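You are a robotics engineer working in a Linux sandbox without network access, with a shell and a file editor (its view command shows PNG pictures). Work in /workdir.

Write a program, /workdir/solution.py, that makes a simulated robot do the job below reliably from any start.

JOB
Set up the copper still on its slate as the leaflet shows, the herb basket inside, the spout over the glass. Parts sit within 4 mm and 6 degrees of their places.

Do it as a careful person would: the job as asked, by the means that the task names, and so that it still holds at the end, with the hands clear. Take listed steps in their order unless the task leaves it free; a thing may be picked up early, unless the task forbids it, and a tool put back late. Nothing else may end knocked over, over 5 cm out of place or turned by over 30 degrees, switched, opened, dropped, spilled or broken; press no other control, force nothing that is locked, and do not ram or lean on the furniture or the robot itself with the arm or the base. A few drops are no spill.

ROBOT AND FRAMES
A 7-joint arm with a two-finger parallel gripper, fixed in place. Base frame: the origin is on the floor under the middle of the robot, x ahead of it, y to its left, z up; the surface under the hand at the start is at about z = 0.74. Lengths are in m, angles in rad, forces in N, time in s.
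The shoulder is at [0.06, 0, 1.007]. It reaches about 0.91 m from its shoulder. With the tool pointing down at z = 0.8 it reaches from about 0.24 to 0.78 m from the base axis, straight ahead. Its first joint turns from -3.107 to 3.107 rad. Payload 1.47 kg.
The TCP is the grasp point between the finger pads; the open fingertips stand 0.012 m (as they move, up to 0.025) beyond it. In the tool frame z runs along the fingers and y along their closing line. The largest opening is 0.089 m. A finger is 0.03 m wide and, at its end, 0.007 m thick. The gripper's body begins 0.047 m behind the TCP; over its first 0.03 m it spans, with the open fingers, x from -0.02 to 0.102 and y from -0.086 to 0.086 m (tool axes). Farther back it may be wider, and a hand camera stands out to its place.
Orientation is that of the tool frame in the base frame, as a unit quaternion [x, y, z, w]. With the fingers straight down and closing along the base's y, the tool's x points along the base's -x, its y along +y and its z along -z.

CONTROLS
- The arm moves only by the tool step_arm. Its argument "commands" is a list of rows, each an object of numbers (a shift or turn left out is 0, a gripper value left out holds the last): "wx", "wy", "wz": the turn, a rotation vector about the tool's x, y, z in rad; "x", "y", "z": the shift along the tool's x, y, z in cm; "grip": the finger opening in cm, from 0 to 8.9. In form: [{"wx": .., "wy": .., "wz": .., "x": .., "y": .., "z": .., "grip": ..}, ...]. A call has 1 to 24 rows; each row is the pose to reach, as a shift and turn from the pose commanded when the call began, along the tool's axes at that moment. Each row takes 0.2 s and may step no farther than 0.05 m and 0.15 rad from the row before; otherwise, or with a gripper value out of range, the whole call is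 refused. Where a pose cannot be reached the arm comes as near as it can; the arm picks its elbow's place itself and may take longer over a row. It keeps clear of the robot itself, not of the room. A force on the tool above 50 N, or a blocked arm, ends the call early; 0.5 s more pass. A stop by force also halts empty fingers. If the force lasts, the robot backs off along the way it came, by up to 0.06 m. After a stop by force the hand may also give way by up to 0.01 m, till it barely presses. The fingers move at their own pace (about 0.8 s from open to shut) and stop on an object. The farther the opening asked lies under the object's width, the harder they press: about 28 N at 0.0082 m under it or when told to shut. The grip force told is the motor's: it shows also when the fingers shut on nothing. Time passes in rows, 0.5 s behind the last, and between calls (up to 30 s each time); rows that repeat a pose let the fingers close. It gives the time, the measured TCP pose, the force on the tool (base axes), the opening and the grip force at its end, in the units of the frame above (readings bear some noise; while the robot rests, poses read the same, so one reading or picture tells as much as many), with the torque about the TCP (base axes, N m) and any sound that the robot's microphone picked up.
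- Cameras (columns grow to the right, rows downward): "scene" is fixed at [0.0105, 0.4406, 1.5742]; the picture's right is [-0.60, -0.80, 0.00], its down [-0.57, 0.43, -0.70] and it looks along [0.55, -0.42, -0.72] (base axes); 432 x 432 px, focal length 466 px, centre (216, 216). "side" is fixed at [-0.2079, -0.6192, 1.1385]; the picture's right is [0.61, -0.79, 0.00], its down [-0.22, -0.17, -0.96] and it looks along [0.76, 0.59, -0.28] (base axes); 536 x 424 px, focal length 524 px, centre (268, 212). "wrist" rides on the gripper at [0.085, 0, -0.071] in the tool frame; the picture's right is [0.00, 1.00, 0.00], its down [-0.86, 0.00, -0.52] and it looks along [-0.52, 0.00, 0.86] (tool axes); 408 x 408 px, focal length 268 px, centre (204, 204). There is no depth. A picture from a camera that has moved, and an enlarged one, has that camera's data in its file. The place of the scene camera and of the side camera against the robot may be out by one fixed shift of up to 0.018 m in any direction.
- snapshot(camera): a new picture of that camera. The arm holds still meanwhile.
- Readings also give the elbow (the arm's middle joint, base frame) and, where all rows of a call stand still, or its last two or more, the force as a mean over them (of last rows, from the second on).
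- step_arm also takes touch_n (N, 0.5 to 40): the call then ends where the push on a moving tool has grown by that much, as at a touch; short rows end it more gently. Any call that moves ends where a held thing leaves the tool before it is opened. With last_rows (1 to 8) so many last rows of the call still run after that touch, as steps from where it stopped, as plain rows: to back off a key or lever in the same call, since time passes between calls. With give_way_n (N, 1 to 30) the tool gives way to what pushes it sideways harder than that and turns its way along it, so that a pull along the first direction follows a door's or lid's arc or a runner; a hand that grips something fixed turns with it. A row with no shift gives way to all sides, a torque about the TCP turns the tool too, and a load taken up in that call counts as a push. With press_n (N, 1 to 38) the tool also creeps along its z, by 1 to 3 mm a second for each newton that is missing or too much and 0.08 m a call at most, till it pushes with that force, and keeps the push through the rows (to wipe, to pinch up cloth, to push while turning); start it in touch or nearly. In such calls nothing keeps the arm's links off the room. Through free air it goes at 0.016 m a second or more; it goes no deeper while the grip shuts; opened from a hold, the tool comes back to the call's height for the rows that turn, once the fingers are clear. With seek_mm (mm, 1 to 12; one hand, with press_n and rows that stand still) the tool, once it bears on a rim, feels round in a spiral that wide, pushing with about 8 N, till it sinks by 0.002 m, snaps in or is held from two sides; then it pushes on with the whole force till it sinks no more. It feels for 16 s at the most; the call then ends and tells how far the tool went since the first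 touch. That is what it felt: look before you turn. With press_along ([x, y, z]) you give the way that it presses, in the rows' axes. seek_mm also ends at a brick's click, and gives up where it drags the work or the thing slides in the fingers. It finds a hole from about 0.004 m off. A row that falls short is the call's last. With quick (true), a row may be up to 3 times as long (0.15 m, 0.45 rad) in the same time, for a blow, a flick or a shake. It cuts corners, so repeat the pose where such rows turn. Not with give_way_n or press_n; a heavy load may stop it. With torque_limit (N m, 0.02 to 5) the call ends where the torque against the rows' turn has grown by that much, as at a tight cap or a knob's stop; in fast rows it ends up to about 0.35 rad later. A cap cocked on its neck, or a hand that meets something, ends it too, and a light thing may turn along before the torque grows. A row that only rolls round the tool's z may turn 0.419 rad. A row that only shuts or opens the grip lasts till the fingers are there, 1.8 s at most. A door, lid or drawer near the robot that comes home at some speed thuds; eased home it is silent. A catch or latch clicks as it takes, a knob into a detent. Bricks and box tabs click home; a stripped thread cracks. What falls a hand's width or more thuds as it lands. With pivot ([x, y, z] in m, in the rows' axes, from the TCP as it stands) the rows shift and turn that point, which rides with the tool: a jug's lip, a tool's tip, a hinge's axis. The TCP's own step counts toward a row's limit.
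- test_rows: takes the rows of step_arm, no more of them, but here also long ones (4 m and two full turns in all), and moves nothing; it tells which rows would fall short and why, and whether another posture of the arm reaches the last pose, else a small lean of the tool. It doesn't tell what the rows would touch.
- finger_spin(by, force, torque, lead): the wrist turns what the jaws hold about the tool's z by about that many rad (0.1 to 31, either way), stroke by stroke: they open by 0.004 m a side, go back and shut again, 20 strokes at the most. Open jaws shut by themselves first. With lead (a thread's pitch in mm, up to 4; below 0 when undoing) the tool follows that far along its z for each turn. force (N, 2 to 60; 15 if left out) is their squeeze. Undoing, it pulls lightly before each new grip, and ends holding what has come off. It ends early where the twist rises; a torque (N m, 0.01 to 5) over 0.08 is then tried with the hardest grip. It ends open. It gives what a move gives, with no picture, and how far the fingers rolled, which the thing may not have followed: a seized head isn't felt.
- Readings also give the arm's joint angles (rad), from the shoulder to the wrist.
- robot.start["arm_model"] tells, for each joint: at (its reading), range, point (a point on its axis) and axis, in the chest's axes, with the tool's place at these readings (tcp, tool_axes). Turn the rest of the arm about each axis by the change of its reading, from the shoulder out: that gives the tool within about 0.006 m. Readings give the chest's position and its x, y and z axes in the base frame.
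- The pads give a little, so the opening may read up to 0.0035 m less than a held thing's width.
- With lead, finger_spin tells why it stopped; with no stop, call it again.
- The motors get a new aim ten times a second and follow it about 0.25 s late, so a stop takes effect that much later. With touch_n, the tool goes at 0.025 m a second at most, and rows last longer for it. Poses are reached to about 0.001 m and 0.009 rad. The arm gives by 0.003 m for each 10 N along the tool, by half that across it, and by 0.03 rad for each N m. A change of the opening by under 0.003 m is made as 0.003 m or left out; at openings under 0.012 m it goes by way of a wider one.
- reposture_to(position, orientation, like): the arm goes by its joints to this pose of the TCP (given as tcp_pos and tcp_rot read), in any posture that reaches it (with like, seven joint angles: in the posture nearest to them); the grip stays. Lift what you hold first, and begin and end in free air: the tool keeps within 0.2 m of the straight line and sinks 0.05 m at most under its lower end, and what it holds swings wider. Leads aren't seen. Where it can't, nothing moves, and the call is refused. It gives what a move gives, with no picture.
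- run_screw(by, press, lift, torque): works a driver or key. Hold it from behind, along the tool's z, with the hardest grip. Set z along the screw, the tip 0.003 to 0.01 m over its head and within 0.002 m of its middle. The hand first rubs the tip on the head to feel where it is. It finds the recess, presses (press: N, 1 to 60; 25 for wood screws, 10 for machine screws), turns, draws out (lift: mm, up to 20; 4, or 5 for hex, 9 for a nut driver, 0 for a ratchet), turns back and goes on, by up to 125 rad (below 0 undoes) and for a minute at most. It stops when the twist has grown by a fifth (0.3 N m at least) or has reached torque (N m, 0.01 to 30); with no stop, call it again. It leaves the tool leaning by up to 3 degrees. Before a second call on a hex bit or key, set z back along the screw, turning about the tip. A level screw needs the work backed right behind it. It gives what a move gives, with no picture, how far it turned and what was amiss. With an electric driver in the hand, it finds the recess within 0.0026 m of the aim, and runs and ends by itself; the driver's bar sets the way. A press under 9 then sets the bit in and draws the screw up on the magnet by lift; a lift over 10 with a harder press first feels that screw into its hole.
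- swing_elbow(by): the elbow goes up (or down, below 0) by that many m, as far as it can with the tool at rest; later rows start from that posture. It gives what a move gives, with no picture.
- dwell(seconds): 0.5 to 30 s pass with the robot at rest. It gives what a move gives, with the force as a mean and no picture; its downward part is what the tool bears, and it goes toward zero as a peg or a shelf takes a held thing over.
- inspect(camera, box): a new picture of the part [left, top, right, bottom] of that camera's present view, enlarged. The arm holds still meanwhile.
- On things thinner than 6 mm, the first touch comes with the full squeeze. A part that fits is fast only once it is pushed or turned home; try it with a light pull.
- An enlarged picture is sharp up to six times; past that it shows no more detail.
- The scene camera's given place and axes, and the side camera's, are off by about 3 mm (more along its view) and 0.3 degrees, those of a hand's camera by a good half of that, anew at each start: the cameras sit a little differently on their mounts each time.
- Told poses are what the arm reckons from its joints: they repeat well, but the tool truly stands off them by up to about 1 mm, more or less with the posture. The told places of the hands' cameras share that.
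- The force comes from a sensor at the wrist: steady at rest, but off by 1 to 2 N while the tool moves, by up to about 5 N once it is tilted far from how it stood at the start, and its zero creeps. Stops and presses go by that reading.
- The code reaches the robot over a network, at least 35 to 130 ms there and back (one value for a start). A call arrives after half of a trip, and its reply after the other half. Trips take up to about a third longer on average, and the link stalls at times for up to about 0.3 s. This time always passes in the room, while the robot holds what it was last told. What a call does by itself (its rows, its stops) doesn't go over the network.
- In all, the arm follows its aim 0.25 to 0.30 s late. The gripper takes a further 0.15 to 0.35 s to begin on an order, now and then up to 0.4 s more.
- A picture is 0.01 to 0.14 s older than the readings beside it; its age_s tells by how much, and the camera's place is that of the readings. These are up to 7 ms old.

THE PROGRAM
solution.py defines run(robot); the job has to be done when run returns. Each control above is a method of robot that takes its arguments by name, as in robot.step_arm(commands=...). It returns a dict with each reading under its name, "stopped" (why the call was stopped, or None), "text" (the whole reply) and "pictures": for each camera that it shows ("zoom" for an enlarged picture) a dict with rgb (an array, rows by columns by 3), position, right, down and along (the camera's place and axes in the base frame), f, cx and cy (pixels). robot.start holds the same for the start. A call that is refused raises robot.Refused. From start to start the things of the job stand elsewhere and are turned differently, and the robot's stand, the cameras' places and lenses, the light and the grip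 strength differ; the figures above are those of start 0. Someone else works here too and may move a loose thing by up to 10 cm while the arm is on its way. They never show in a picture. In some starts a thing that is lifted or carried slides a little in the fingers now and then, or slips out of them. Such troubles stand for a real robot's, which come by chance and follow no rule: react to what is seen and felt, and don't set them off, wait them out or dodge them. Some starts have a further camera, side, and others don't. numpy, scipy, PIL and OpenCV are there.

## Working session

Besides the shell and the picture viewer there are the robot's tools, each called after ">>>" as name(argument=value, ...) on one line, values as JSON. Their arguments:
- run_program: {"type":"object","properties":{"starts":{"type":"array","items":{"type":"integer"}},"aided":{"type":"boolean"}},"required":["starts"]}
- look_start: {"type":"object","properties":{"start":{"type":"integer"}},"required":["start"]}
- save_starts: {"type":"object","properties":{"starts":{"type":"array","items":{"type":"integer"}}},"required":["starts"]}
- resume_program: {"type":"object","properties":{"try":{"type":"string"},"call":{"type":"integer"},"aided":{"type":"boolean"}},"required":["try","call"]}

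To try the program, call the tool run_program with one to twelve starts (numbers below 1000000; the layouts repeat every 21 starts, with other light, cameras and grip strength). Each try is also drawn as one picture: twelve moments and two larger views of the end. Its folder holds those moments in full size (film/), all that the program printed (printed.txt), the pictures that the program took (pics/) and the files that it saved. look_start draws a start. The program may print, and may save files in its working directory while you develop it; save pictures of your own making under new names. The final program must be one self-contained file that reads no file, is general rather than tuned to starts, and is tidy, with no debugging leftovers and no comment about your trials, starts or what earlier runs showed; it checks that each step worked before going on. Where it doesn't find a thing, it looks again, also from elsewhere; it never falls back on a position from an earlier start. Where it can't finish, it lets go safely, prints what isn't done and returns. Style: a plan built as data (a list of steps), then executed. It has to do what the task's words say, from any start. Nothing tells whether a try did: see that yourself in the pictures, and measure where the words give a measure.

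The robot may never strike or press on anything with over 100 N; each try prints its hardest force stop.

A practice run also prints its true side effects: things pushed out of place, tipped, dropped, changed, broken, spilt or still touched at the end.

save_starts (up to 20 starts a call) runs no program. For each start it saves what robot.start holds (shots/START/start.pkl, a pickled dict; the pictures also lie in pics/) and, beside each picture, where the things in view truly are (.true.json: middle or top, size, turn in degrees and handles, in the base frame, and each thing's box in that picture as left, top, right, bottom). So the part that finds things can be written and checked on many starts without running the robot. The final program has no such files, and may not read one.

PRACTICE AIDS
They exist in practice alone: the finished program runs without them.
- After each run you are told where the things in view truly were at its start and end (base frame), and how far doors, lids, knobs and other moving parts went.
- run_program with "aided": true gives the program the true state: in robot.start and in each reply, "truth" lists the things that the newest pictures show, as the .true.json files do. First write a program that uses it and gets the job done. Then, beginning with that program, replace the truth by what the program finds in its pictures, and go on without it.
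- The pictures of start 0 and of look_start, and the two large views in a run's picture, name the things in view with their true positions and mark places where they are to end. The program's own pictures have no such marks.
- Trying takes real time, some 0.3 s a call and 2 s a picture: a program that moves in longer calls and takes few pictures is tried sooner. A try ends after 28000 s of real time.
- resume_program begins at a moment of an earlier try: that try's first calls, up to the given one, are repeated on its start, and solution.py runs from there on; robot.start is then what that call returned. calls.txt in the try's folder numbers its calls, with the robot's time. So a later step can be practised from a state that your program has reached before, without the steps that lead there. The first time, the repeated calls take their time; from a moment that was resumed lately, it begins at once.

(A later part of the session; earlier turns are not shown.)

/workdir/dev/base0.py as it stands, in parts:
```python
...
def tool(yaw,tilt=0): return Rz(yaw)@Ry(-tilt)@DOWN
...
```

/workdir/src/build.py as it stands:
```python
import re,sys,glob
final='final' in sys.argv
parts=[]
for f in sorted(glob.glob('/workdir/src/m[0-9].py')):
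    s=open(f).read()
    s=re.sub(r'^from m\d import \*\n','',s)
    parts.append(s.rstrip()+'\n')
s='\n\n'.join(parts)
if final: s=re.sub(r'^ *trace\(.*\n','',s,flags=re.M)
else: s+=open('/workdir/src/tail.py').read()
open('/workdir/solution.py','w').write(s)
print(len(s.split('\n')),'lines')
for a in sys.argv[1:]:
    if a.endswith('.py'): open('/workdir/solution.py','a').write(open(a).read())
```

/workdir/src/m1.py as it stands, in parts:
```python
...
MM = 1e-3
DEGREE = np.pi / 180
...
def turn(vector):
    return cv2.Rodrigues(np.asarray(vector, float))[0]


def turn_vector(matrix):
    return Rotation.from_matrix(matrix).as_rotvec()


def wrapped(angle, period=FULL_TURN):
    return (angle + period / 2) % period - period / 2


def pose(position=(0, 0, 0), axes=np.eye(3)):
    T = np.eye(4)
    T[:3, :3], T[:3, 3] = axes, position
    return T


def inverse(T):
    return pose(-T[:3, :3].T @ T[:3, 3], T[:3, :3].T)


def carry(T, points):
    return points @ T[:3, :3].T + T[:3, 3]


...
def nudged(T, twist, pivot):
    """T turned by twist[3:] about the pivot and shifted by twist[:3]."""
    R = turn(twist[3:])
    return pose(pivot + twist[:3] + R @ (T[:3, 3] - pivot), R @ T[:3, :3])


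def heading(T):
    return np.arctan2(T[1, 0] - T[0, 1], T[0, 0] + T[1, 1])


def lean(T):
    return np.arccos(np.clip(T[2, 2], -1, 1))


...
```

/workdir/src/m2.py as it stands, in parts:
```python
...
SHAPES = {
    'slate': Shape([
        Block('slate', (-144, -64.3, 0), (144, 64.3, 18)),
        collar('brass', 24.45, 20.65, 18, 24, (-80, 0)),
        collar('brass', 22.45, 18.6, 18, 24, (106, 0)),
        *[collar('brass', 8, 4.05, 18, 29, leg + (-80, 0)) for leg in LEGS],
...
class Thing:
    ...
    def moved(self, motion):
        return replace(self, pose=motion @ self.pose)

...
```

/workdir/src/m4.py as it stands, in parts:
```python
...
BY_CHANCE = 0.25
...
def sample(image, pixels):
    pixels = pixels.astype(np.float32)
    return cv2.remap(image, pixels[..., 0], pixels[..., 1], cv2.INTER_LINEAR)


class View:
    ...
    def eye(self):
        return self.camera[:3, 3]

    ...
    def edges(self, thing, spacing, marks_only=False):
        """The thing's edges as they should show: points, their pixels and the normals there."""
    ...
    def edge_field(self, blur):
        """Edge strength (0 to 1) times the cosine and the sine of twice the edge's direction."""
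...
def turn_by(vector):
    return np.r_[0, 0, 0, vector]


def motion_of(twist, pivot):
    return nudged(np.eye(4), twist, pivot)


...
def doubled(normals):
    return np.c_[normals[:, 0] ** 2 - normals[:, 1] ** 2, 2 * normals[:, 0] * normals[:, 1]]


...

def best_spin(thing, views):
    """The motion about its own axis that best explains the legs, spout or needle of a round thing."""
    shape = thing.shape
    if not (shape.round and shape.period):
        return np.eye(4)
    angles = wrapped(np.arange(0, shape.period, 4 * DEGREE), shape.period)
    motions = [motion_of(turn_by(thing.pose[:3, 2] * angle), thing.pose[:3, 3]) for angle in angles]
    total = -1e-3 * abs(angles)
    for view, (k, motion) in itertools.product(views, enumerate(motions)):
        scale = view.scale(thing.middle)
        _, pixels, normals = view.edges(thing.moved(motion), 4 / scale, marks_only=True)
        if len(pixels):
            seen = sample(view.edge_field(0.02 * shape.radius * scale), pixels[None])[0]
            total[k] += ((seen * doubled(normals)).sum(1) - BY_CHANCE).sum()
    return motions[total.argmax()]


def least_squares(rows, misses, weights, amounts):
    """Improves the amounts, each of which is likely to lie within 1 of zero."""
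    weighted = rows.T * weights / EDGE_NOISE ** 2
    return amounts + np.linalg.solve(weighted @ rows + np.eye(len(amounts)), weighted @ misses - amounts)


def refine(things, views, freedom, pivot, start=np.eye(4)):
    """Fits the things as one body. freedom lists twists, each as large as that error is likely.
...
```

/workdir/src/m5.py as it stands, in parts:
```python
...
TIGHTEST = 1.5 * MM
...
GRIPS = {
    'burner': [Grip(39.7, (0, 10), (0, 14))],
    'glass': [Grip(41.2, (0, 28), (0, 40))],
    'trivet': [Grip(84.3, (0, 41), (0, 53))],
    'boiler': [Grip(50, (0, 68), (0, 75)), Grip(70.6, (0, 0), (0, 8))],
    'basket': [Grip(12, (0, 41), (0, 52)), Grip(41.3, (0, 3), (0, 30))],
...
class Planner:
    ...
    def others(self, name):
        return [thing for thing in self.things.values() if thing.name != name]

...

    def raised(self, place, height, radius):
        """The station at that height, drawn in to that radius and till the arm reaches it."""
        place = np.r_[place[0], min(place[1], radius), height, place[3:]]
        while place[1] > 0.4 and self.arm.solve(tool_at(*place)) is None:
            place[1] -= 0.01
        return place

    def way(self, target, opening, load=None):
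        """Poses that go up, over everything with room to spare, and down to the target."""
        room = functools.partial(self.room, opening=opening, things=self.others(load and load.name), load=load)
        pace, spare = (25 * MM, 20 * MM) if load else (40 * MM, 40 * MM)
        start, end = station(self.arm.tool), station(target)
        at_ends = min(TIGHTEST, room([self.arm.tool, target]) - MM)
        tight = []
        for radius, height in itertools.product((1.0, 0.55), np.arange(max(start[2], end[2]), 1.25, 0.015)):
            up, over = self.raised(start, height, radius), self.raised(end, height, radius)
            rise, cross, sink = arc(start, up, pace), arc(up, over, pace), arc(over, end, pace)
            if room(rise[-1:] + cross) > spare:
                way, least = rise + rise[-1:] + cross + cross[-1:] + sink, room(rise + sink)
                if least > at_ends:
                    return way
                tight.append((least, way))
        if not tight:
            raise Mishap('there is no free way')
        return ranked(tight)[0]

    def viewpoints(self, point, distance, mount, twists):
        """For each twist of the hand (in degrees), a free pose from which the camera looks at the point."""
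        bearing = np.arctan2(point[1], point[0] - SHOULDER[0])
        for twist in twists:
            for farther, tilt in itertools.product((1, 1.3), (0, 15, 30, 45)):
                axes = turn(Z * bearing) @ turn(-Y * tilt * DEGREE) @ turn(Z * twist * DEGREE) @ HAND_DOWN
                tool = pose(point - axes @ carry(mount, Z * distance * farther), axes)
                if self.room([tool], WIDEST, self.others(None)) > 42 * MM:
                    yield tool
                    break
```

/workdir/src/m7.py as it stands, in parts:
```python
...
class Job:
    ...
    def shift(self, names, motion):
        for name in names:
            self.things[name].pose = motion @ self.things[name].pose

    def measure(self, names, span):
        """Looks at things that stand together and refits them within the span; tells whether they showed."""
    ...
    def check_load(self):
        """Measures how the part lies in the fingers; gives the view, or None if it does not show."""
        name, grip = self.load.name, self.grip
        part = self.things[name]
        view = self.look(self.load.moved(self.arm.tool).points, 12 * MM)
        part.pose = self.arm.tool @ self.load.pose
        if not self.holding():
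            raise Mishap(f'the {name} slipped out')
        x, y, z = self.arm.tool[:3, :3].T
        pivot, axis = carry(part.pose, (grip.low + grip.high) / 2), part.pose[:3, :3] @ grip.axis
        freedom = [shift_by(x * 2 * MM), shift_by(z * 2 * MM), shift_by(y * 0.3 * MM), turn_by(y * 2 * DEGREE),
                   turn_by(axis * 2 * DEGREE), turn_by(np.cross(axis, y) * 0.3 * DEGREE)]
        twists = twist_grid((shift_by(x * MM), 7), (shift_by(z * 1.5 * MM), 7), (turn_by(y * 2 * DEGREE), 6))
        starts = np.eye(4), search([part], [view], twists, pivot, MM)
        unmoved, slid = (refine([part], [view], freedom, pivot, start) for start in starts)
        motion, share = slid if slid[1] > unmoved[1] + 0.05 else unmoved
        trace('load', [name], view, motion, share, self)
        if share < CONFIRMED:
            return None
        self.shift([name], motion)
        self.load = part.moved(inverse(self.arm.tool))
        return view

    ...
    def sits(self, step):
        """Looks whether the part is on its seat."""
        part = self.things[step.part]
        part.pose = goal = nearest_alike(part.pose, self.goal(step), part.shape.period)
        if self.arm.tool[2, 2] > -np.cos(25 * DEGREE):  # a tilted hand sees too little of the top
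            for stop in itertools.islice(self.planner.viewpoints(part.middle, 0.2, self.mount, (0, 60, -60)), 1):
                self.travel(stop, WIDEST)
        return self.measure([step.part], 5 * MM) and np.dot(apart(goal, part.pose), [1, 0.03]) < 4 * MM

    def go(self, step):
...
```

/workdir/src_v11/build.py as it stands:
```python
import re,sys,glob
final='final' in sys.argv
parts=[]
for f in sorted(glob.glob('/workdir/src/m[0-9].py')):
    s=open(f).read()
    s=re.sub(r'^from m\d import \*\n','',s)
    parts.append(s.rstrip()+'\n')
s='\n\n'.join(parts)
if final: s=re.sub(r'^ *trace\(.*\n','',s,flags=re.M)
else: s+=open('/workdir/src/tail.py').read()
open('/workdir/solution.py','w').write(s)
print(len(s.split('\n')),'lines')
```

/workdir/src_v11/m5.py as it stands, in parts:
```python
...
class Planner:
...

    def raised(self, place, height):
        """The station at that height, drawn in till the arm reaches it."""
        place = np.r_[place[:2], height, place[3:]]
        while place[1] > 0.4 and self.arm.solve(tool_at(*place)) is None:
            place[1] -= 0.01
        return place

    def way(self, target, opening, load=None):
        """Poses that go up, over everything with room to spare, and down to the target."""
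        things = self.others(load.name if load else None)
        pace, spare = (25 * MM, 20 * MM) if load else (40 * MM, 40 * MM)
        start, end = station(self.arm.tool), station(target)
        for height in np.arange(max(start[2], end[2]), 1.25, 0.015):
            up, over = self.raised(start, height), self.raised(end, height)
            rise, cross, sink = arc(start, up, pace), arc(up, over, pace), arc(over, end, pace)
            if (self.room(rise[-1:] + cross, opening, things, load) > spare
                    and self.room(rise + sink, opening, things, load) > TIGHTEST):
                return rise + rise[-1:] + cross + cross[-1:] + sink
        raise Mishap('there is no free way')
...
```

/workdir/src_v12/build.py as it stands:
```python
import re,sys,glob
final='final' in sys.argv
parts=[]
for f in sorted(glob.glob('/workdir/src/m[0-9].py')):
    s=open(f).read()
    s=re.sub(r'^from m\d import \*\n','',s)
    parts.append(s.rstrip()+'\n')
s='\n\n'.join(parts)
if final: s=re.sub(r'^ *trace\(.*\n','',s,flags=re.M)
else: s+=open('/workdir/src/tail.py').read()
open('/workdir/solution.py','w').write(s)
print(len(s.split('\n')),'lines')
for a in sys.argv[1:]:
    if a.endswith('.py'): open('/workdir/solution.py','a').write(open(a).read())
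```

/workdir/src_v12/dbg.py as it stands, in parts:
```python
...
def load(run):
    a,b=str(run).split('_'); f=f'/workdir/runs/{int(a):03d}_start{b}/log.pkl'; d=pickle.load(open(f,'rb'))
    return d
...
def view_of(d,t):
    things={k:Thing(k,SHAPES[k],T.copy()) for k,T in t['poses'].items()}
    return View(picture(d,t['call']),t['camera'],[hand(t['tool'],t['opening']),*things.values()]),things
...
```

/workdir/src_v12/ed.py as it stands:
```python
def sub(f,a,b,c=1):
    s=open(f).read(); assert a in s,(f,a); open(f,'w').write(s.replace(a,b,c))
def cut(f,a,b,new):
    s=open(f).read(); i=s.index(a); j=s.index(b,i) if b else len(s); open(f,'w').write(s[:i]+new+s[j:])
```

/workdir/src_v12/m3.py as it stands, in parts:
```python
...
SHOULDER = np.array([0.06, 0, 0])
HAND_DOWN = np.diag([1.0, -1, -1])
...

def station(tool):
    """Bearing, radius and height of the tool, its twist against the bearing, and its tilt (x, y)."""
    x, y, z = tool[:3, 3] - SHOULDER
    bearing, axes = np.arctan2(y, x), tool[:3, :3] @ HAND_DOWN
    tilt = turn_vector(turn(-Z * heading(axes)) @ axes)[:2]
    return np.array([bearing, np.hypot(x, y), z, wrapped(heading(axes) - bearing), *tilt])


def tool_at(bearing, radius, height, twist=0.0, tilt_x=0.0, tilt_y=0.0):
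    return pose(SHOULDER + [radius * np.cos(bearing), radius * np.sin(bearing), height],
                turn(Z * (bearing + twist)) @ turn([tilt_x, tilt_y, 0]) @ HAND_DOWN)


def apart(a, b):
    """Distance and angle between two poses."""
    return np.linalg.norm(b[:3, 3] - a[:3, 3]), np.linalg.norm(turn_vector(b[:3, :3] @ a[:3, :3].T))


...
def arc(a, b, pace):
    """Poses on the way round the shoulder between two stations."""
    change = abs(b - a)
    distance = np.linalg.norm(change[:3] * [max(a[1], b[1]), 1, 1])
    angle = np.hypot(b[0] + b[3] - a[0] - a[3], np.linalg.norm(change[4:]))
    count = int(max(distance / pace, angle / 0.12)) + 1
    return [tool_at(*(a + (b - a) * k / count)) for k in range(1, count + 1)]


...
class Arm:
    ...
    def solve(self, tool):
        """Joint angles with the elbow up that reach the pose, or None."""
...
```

View /workdir/pics/m.png

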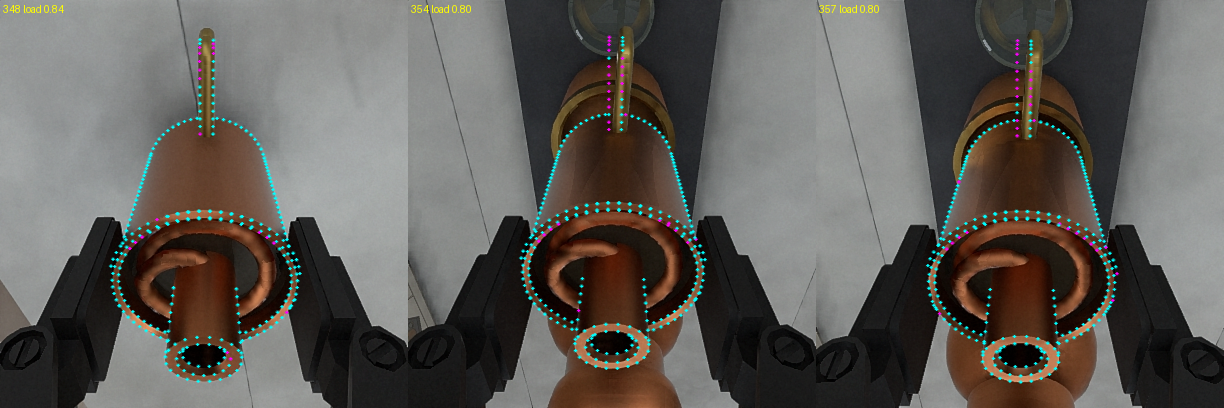

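```bash
cd /workdir/src && cat > /tmp/e7.py <<'E'
import sys; sys.path.insert(0,'/workdir/src')
from ed import *
# tilt told against the bearing
cut('m3.py','def station(','def apart','''def station(tool):
    """Bearing, radius and height of the tool, and against the bearing its twist and tilt (x, y)."""
    x, y, z = tool[:3, 3] - SHOULDER
    bearing = np.arctan2(y, x)
    axes = turn(-Z * bearing) @ tool[:3, :3] @ HAND_DOWN
    tilt = turn_vector(axes @ turn(-Z * heading(axes)))[:2]
    return np.array([bearing, np.hypot(x, y), z, heading(axes), *tilt])


def tool_at(bearing, radius, height, twist=0.0, tilt_x=0.0, tilt_y=0.0):
    return pose(SHOULDER + [radius * np.cos(bearing), radius * np.sin(bearing), height],
                turn(Z * bearing) @ turn([tilt_x, tilt_y, 0]) @ turn(Z * twist) @ HAND_DOWN)


''')
sub('m3.py','''    angle = np.hypot(b[0] + b[3] - a[0] - a[3], np.linalg.norm(change[4:]))
''','''    tilt = max(np.linalg.norm(a[4:]), np.linalg.norm(b[4:]))
    angle = np.hypot(b[0] + b[3] - a[0] - a[3], np.linalg.norm(change[4:]) + change[0] * tilt)
''')
cut('m5.py','    def raised(self','            rise, cross','''    def raised(self, place, height):
        """The station at that height, drawn in till the arm reaches it."""
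        place = np.r_[place[:2], height, place[3:]]
        while place[1] > 0.4 and self.arm.solve(tool_at(*place)) is None:
            place[1] -= 0.01
        return place

    def way(self, target, opening, load=None):
        """Poses that go up, over everything with room to spare, and down to the target."""
        room = functools.partial(self.room, opening=opening, things=self.others(load and load.name), load=load)
        pace, spare = (25 * MM, 20 * MM) if load else (40 * MM, 40 * MM)
        start, end = station(self.arm.tool), station(target)
        at_ends = min(TIGHTEST, room([self.arm.tool, target]) - MM)
        low, high = sorted((start[2], end[2]))
        tight = []
        for height in np.r_[np.arange(high, 1.25, 0.015), np.arange(low, high, 0.015)[::-1]]:
            up, over = self.raised(start, height), self.raised(end, height)
''')
sub('m5.py','''axes = turn(Z * bearing) @ turn(-Y * tilt * DEGREE) @ turn(Z * twist * DEGREE) @ HAND_DOWN''','''axes = tool_at(bearing, 0, 0, twist * DEGREE, tilt_y=-tilt * DEGREE)[:3, :3]''')
cut('m4.py','def best_spin','def least_squares','''def best_turn(thing, views, axis, pivot, angles):
    """The motion, by one of the angles about the axis, that best explains the thing's marks."""
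    motions = [motion_of(turn_by(axis * angle), pivot) for angle in angles]
    total = -1e-3 * abs(angles)
    for view, (k, motion) in itertools.product(views, enumerate(motions)):
        scale = view.scale(thing.middle)
        _, pixels, normals = view.edges(thing.moved(motion), 4 / scale, marks_only=True)
        if len(pixels):
            seen = sample(view.edge_field(0.02 * thing.shape.radius * scale), pixels[None])[0]
            total[k] += ((seen * doubled(normals)).sum(1) - BY_CHANCE).sum()
    global LAST; LAST = total
    return motions[total.argmax()]


def best_spin(thing, views):
    """The motion about its own axis that best explains the legs, spout or needle of a round thing."""
    period = thing.shape.period
    if not (thing.shape.round and period):
        return np.eye(4)
    angles = wrapped(np.arange(0, period, 4 * DEGREE), period)
    return best_turn(thing, views, thing.pose[:3, 2], thing.pose[:3, 3], angles)


''')
E
python /tmp/e7.py; python build.py; cat > /tmp/q8.py <<'E'
import sys; sys.path.insert(0,'/workdir/src')
from dbg import *
import glob
for f in sorted(glob.glob('/workdir/runs/01[678]*/log.pkl'))[int(sys.argv[1])::2]:
    r=f.split('/')[-2]; r='%d_%s'%(int(r[:3]),r.split('start')[1]); d=load(r)
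    for t in d['trace']:
        n=t['names'][0]
        if t['what']!='load' or not SHAPES[n].period: continue
        v,th=view_of(d,t); p=th[n].moved(t['motion']); g=GRIPS[n][0]
        if abs(t['opening']-g.width)>.003 or lean(p.pose)>.2: continue
        A=np.arange(-12,12.1,1.5)
        best_turn(p,[v],p.pose[:3,:3]@g.axis,carry(p.pose,(g.low+g.high)/2),A*DEGREE); L=S.LAST; k=L.argmax()
        e=wrapped(heading(p.pose)-t['truth']['yaw']*DEGREE,p.shape.period)/DEGREE
        print(r,t['call'],n,'turn %.1f gain %.1f at0 %.1f yawerr %.1f'%(A[k],L[k]-L[8],L[8],e))
E
export OMP_NUM_THREADS=1; (python /tmp/q8.py 0 > /tmp/g0.txt & python /tmp/q8.py 1 > /tmp/g1.txt; wait); cat /tmp/g[01].txt | wc -l; cat /tmp/g[01].txt | awk '($5>1.6||$5<-1.6||$11>1.6||$11<-1.6)' | sort -k3,3 -s;  cat /tmp/g[01].txt | awk '$5==1.5||$5==-1.5{c[$3]++; if($7>m[$3])m[$3]=$7} END{for(k in c)print k,c[k],m[k]}'
```

```text
1816 lines
292
16_10 530 pipe turn 3.0 gain 0.7 at0 103.6 yawerr -0.1
16_26 324 pipe turn -3.0 gain 15.8 at0 84.3 yawerr -0.2
16_26 329 pipe turn -3.0 gain 14.4 at0 85.9 yawerr -0.0
16_26 332 pipe turn -3.0 gain 13.2 at0 83.2 yawerr -0.0
17_16 410 pipe turn 0.0 gain 0.0 at0 102.5 yawerr 2.2
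17_16 413 pipe turn 0.0 gain 0.0 at0 103.4 yawerr 2.1
17_9 431 pipe turn 4.5 gain 1.2 at0 93.1 yawerr 0.3
17_9 434 pipe turn 4.5 gain 1.1 at0 94.5 yawerr -0.1
18_23 280 pipe turn 3.0 gain 18.5 at0 77.6 yawerr 0.3
18_23 285 pipe turn 3.0 gain 17.5 at0 80.1 yawerr 0.2
18_23 288 pipe turn -4.5 gain 16.3 at0 78.1 yawerr 0.7
18_31 288 pipe turn -6.0 gain 4.4 at0 93.5 yawerr 0.3
18_31 291 pipe turn -6.0 gain 5.3 at0 93.2 yawerr -0.1
18_31 299 pipe turn 4.5 gain 3.8 at0 94.1 yawerr 0.1
18_31 307 pipe turn 6.0 gain 4.3 at0 95.2 yawerr -0.4
16_15 284 pipe turn 10.5 gain 5.6 at0 74.0 yawerr -0.5
16_15 287 pipe turn 10.5 gain 5.2 at0 74.2 yawerr -0.4
16_17 545 pipe turn 3.0 gain 13.8 at0 82.2 yawerr 0.3
16_17 550 pipe turn 3.0 gain 11.7 at0 81.1 yawerr 0.2
16_17 553 pipe turn -6.0 gain 12.2 at0 80.6 yawerr 0.3
17_14 389 pipe turn 3.0 gain 1.9 at0 96.9 yawerr -0.0
17_14 392 pipe turn 3.0 gain 1.9 at0 97.5 yawerr 0.5
17_7 381 pipe turn 3.0 gain 2.1 at0 92.1 yawerr 0.0
18_18 283 pipe turn 12.0 gain 2.0 at0 86.1 yawerr 0.1
18_18 288 pipe turn 12.0 gain 3.6 at0 83.4 yawerr -0.4
18_18 291 pipe turn 12.0 gain 4.8 at0 80.9 yawerr -0.4
18_24 282 pipe turn 3.0 gain 15.9 at0 80.9 yawerr -0.1
18_24 287 pipe turn 3.0 gain 21.1 at0 79.1 yawerr 0.1
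18_24 290 pipe turn 3.0 gain 16.0 at0 81.6 yawerr 0.1
16_10 501 pot turn -12.0 gain 2.5 at0 -2.5 yawerr 0.8
18_31 259 pot turn -3.0 gain 0.1 at0 0.9 yawerr 0.5
18_28 354 pot turn -4.5 gain 33.9 at0 -3.4 yawerr 3.2
18_28 357 pot turn -4.5 gain 37.8 at0 -5.8 yawerr 3.2
16_16 348 thermometer turn -1.5 gain 0.2 at0 7.8 yawerr 1.7
16_16 351 thermometer turn -1.5 gain 0.0 at0 7.8 yawerr 1.7
17_16 595 thermometer turn 0.0 gain 0.0 at0 -0.0 yawerr -29.7
17_16 598 thermometer turn 0.0 gain 0.0 at0 -0.0 yawerr -29.7
17_9 508 thermometer turn 0.0 gain 0.0 at0 -0.0 yawerr -8.7
17_9 511 thermometer turn 0.0 gain 0.0 at0 -0.0 yawerr -8.4
18_29 399 thermometer turn -3.0 gain 0.6 at0 8.3 yawerr 3.1
18_29 402 thermometer turn -1.5 gain 0.2 at0 8.8 yawerr 2.5
16_17 583 thermometer turn 4.5 gain 0.3 at0 8.5 yawerr -0.8
16_17 589 thermometer turn 4.5 gain 0.2 at0 8.6 yawerr 0.4
16_17 592 thermometer turn 3.0 gain 0.6 at0 8.6 yawerr 0.1
16_25 357 thermometer turn -1.5 gain 0.3 at0 7.6 yawerr 2.0
17_7 506 thermometer turn 0.0 gain 0.0 at0 -0.0 yawerr -34.4
17_7 509 thermometer turn 0.0 gain 0.0 at0 -0.0 yawerr -34.4
18_24 316 thermometer turn 0.0 gain 0.0 at0 9.9 yawerr 2.7
18_24 322 thermometer turn 0.0 gain 0.0 at0 10.1 yawerr 1.7
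16_10 127 trivet turn 3.0 gain 124.6 at0 -28.3 yawerr -2.6
16_10 130 trivet turn 3.0 gain 103.0 at0 -16.0 yawerr -2.7
pipe 9 17.8
trivet 1 63.1
thermometer 14 0.3
pot 11 4.1
```

```bash
cd /workdir/src && cat > /tmp/e8.py <<'E'
import sys; sys.path.insert(0,'/workdir/src')
from ed import *
cut('m4.py','def best_turn','def least_squares','''def best_spin(thing, views, doubt=1e-5):
    """The motion about its own axis that best explains the legs, spout or needle of a round thing.

    Each degree of it has to explain so many (doubt) more points of their edges."""
    shape = thing.shape
    if not (shape.round and shape.period):
        return np.eye(4)
    angles = wrapped(np.arange(0, shape.period, 4 * DEGREE), shape.period)
    motions = [motion_of(turn_by(thing.pose[:3, 2] * angle), thing.pose[:3, 3]) for angle in angles]
    total = -doubt * abs(angles) / DEGREE
    for view, (k, motion) in itertools.product(views, enumerate(motions)):
        scale = view.scale(thing.middle)
        _, pixels, normals = view.edges(thing.moved(motion), 4 / scale, marks_only=True)
        if len(pixels):
            seen = sample(view.edge_field(0.02 * shape.radius * scale), pixels[None])[0]
            total[k] += ((seen * doubled(normals)).sum(1) - BY_CHANCE).sum()
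    return motions[total.argmax()]


''')
sub('m7.py','''        motion, share = slid if slid[1] > unmoved[1] + 0.05 else unmoved
''','''        start = slid[0] if slid[1] > unmoved[1] + 0.05 else unmoved[0]
        motion, share = refine([part], [view], freedom, pivot, best_spin(part.moved(start), [view], doubt=1) @ start)
''')
sub('m7.py','''        return self.measure([step.part], 5 * MM) and np.dot(apart(goal, part.pose), [1, 0.03]) < 4 * MM
''','''        return self.measure([step.part], 5 * MM) and np.less(apart(goal, part.pose), (3 * MM, 4 * DEGREE)).all()
''')
E
python /tmp/e8.py; python build.py; cat > t_load.py <<'E'
import sys; sys.path.insert(0,'/workdir/src')
from dbg import *
import glob
S.trace=lambda *a:None
class J: pass
rng=np.random.default_rng(1); names=sys.argv[2:]
for f in sorted(glob.glob('/workdir/runs/01[68]*/log.pkl'))[int(sys.argv[1])::2]:
    r=f.split('/')[-2]; r='%d_%s'%(int(r[:3]),r.split('start')[1]); d=load(r); last={}
    for t in d['trace']:
        if t['what']=='load': last[t['names'][0]]=t
    for n,t in last.items():
        if names and n not in names: continue
        v,th=view_of(d,t); p=th[n]; p.pose=ref=t['motion']@p.pose; g=GRIPS[n][0]
        if abs(t['opening']-g.width)>.003: continue
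        x,y,z=t['tool'][:3,:3].T; ax=ref[:3,:3]@g.axis; pv=carry(ref,(g.low+g.high)/2); out=[]
        for tw in (np.zeros(6),np.r_[-z*4*MM,ax*5*DEGREE*rng.choice([-1,1])],np.r_[-z*2*MM+x*2*MM*rng.choice([-1,1]),y*5*DEGREE*rng.choice([-1,1])]):
            j=J(); j.things=th; j.grip=g; j.arm=J(); j.arm.tool=t['tool']; j.load=Thing(n,p.shape,inverse(t['tool'])@nudged(ref,tw,pv)); j.look=lambda *a:v; j.holding=lambda:True; j.shift=lambda names,m:Job.shift(j,names,m)
            ok=Job.check_load(j); e=turn_vector(p.pose[:3,:3]@ref[:3,:3].T)/DEGREE
            if not p.shape.period: e-=ref[:3,2]*(e@ref[:3,2])
            out.append('%.1f %.1f %d'%(np.linalg.norm(p.pose[:3,3]-ref[:3,3])/MM,np.linalg.norm(e),ok is not None))
        print(r,t['call'],n,*out,flush=True)
E
cat > tl.sh <<'E'
export OMP_NUM_THREADS=1; (python t_load.py 0 $@ > /tmp/g0.txt & python t_load.py 1 $@ > /tmp/g1.txt; wait); cat /tmp/g[01].txt | wc -l; cat /tmp/g[01].txt | awk '($4>1||$7>1||$10>1||$5>2||$8>2||$11>2||$6*$9*$12==0)' | sort -k3,3 -s
E
time bash tl.sh
```

```text
1813 lines
181
18_31 193 basket 0.0 0.0 1 4.3 5.1 1 4.3 5.1 1
16_10 533 pipe 1.0 0.9 1 9.7 5.0 1 2.9 2.8 1
16_12 328 pipe 0.1 0.1 1 7.4 4.6 1 0.4 0.5 1
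16_14 288 pipe 0.4 0.4 1 7.2 5.7 1 4.0 2.2 1
16_16 316 pipe 0.0 0.0 1 6.6 3.1 1 0.0 0.0 1
16_19 313 pipe 0.1 0.1 1 9.3 5.6 1 8.2 4.2 1
16_26 332 pipe 0.1 0.0 1 9.4 4.3 1 0.0 0.0 1
18_23 288 pipe 0.1 0.1 1 6.3 3.2 1 0.0 0.0 1
18_29 370 pipe 2.4 1.6 1 6.1 4.4 1 5.8 3.6 1
18_31 307 pipe 0.4 0.4 1 6.2 3.4 1 3.5 3.4 1
16_11 317 pipe 0.2 0.2 1 7.3 4.3 1 7.5 2.2 1
16_13 287 pipe 0.2 0.3 1 8.1 5.1 1 0.3 0.4 1
16_15 287 pipe 0.0 0.0 1 7.7 5.0 0 0.0 0.1 1
16_17 553 pipe 0.3 0.2 1 2.8 1.5 1 0.3 0.2 1
16_25 328 pipe 0.2 0.1 1 8.3 5.3 1 5.0 1.2 1
18_18 291 pipe 0.0 0.0 1 6.0 4.2 1 0.0 0.0 1
18_22 293 pipe 1.1 1.0 1 8.6 5.3 1 6.6 3.5 1
18_24 290 pipe 0.0 0.0 1 3.8 2.4 1 0.5 0.2 1
18_28 388 pipe 0.1 0.1 1 8.9 5.3 1 0.4 0.4 1
18_30 327 pipe 0.0 0.0 1 7.0 6.8 1 3.1 1.1 1
16_10 501 pot 0.0 0.0 1 0.0 5.5 1 0.0 0.0 1
18_31 259 pot 0.0 0.0 1 0.0 6.4 1 0.0 0.0 1
18_28 357 pot 0.0 4.6 1 0.0 4.7 1 0.0 4.6 1
16_10 568 thermometer 0.1 0.2 1 0.1 3.6 1 0.1 0.2 1
16_12 360 thermometer 0.0 0.1 1 0.1 3.2 1 0.1 0.2 1
16_14 325 thermometer 0.1 0.2 1 0.1 2.4 1 0.1 0.2 1
16_16 351 thermometer 0.0 0.3 1 0.1 2.1 1 0.1 0.5 1
16_19 347 thermometer 0.1 0.4 1 0.1 5.0 1 0.1 0.2 1
16_26 365 thermometer 0.0 0.2 1 0.1 3.3 1 0.0 0.2 1
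18_23 323 thermometer 0.0 0.1 1 0.1 2.1 1 0.1 0.2 1
18_29 402 thermometer 0.1 1.0 1 0.1 3.3 1 0.0 0.8 1
18_31 343 thermometer 0.0 0.2 1 0.1 3.0 1 0.1 0.2 1
16_11 349 thermometer 0.1 0.2 1 0.1 3.2 1 0.1 0.3 1
16_13 322 thermometer 0.1 0.1 1 0.1 3.2 1 0.1 0.2 1
16_15 322 thermometer 0.1 0.2 1 0.1 2.7 1 0.1 0.3 1
16_17 592 thermometer 0.0 0.3 1 0.1 3.9 1 0.1 0.4 1
16_25 360 thermometer 0.1 0.6 1 0.2 2.5 1 0.0 0.5 1
18_18 326 thermometer 0.0 0.1 1 0.0 3.5 1 0.0 0.1 1
18_22 326 thermometer 0.0 0.1 1 0.1 2.5 1 0.0 0.1 1
18_24 325 thermometer 0.1 0.4 1 0.1 3.6 1 0.1 0.1 1
18_28 424 thermometer 0.0 0.1 1 0.1 2.2 1 0.0 0.1 1
18_30 365 thermometer 0.1 0.2 1 0.1 2.2 1 0.1 0.4 1
real	1m27.411s
user	2m52.095s
sys	0m0.286s
```

```bash
cd /workdir && pkill -f 'free -m'; ls src runs; wc -l src/*.py; cat build.py
```

```text
runs:
002_start0
003_start0
004_start0
005_start0
006_start0
007_start0
008_start0
009_start0
009_start1
009_start2
009_start3
010_start0
010_start1
010_start2
010_start3
011_start2
011_start4
011_start5
011_start6
011_start7
011_start8
012_start10
012_start2
012_start7
012_start9
013_start10
013_start11
014_start12
014_start13
015_start14
015_start15
015_start16
016_start10
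016_start11
016_start12
016_start13
016_start14
016_start15
016_start16
016_start17
016_start18
016_start19
016_start25
016_start26
017_start14
017_start16
017_start7
017_start9
018_start18
018_start21
018_start22
018_start23
018_start24
018_start27
018_start28
018_start29
018_start30
018_start31

src:
brief.py
build.py
dbg.py
ed.py
fp.sh
h_drop.py
m1.py
m2.py
m3.py
m4.py
m5.py
m6.py
m7.py
t_cal.py
t_cal2.py
t_case.py
t_depth.py
t_fall.py
t_fallplan.py
t_find.py
t_g1.py
t_hough.py
t_leaf.py
t_lie.py
t_load.py
t_plan.py
t_prof.py
t_replay.py
t_stat.py
t_study.py
t_sv.py
t_txt.py
tail.py
tl.sh
    23 src/brief.py
    14 src/build.py
    32 src/dbg.py
     4 src/ed.py
    28 src/h_drop.py
   277 src/m1.py
   144 src/m2.py
   142 src/m3.py
   249 src/m4.py
   257 src/m5.py
   200 src/m6.py
   472 src/m7.py
    47 src/t_cal.py
    10 src/t_cal2.py
    32 src/t_case.py
    15 src/t_depth.py
    36 src/t_fall.py
    20 src/t_fallplan.py
    14 src/t_find.py
    19 src/t_g1.py
    25 src/t_hough.py
    24 src/t_leaf.py
     9 src/t_lie.py
    21 src/t_load.py
    27 src/t_plan.py
     7 src/t_prof.py
    25 src/t_replay.py
    13 src/t_stat.py
    32 src/t_study.py
     5 src/t_sv.py
     4 src/t_txt.py
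    65 src/tail.py
  2292 totalcat: build.py: No such file or directory
```

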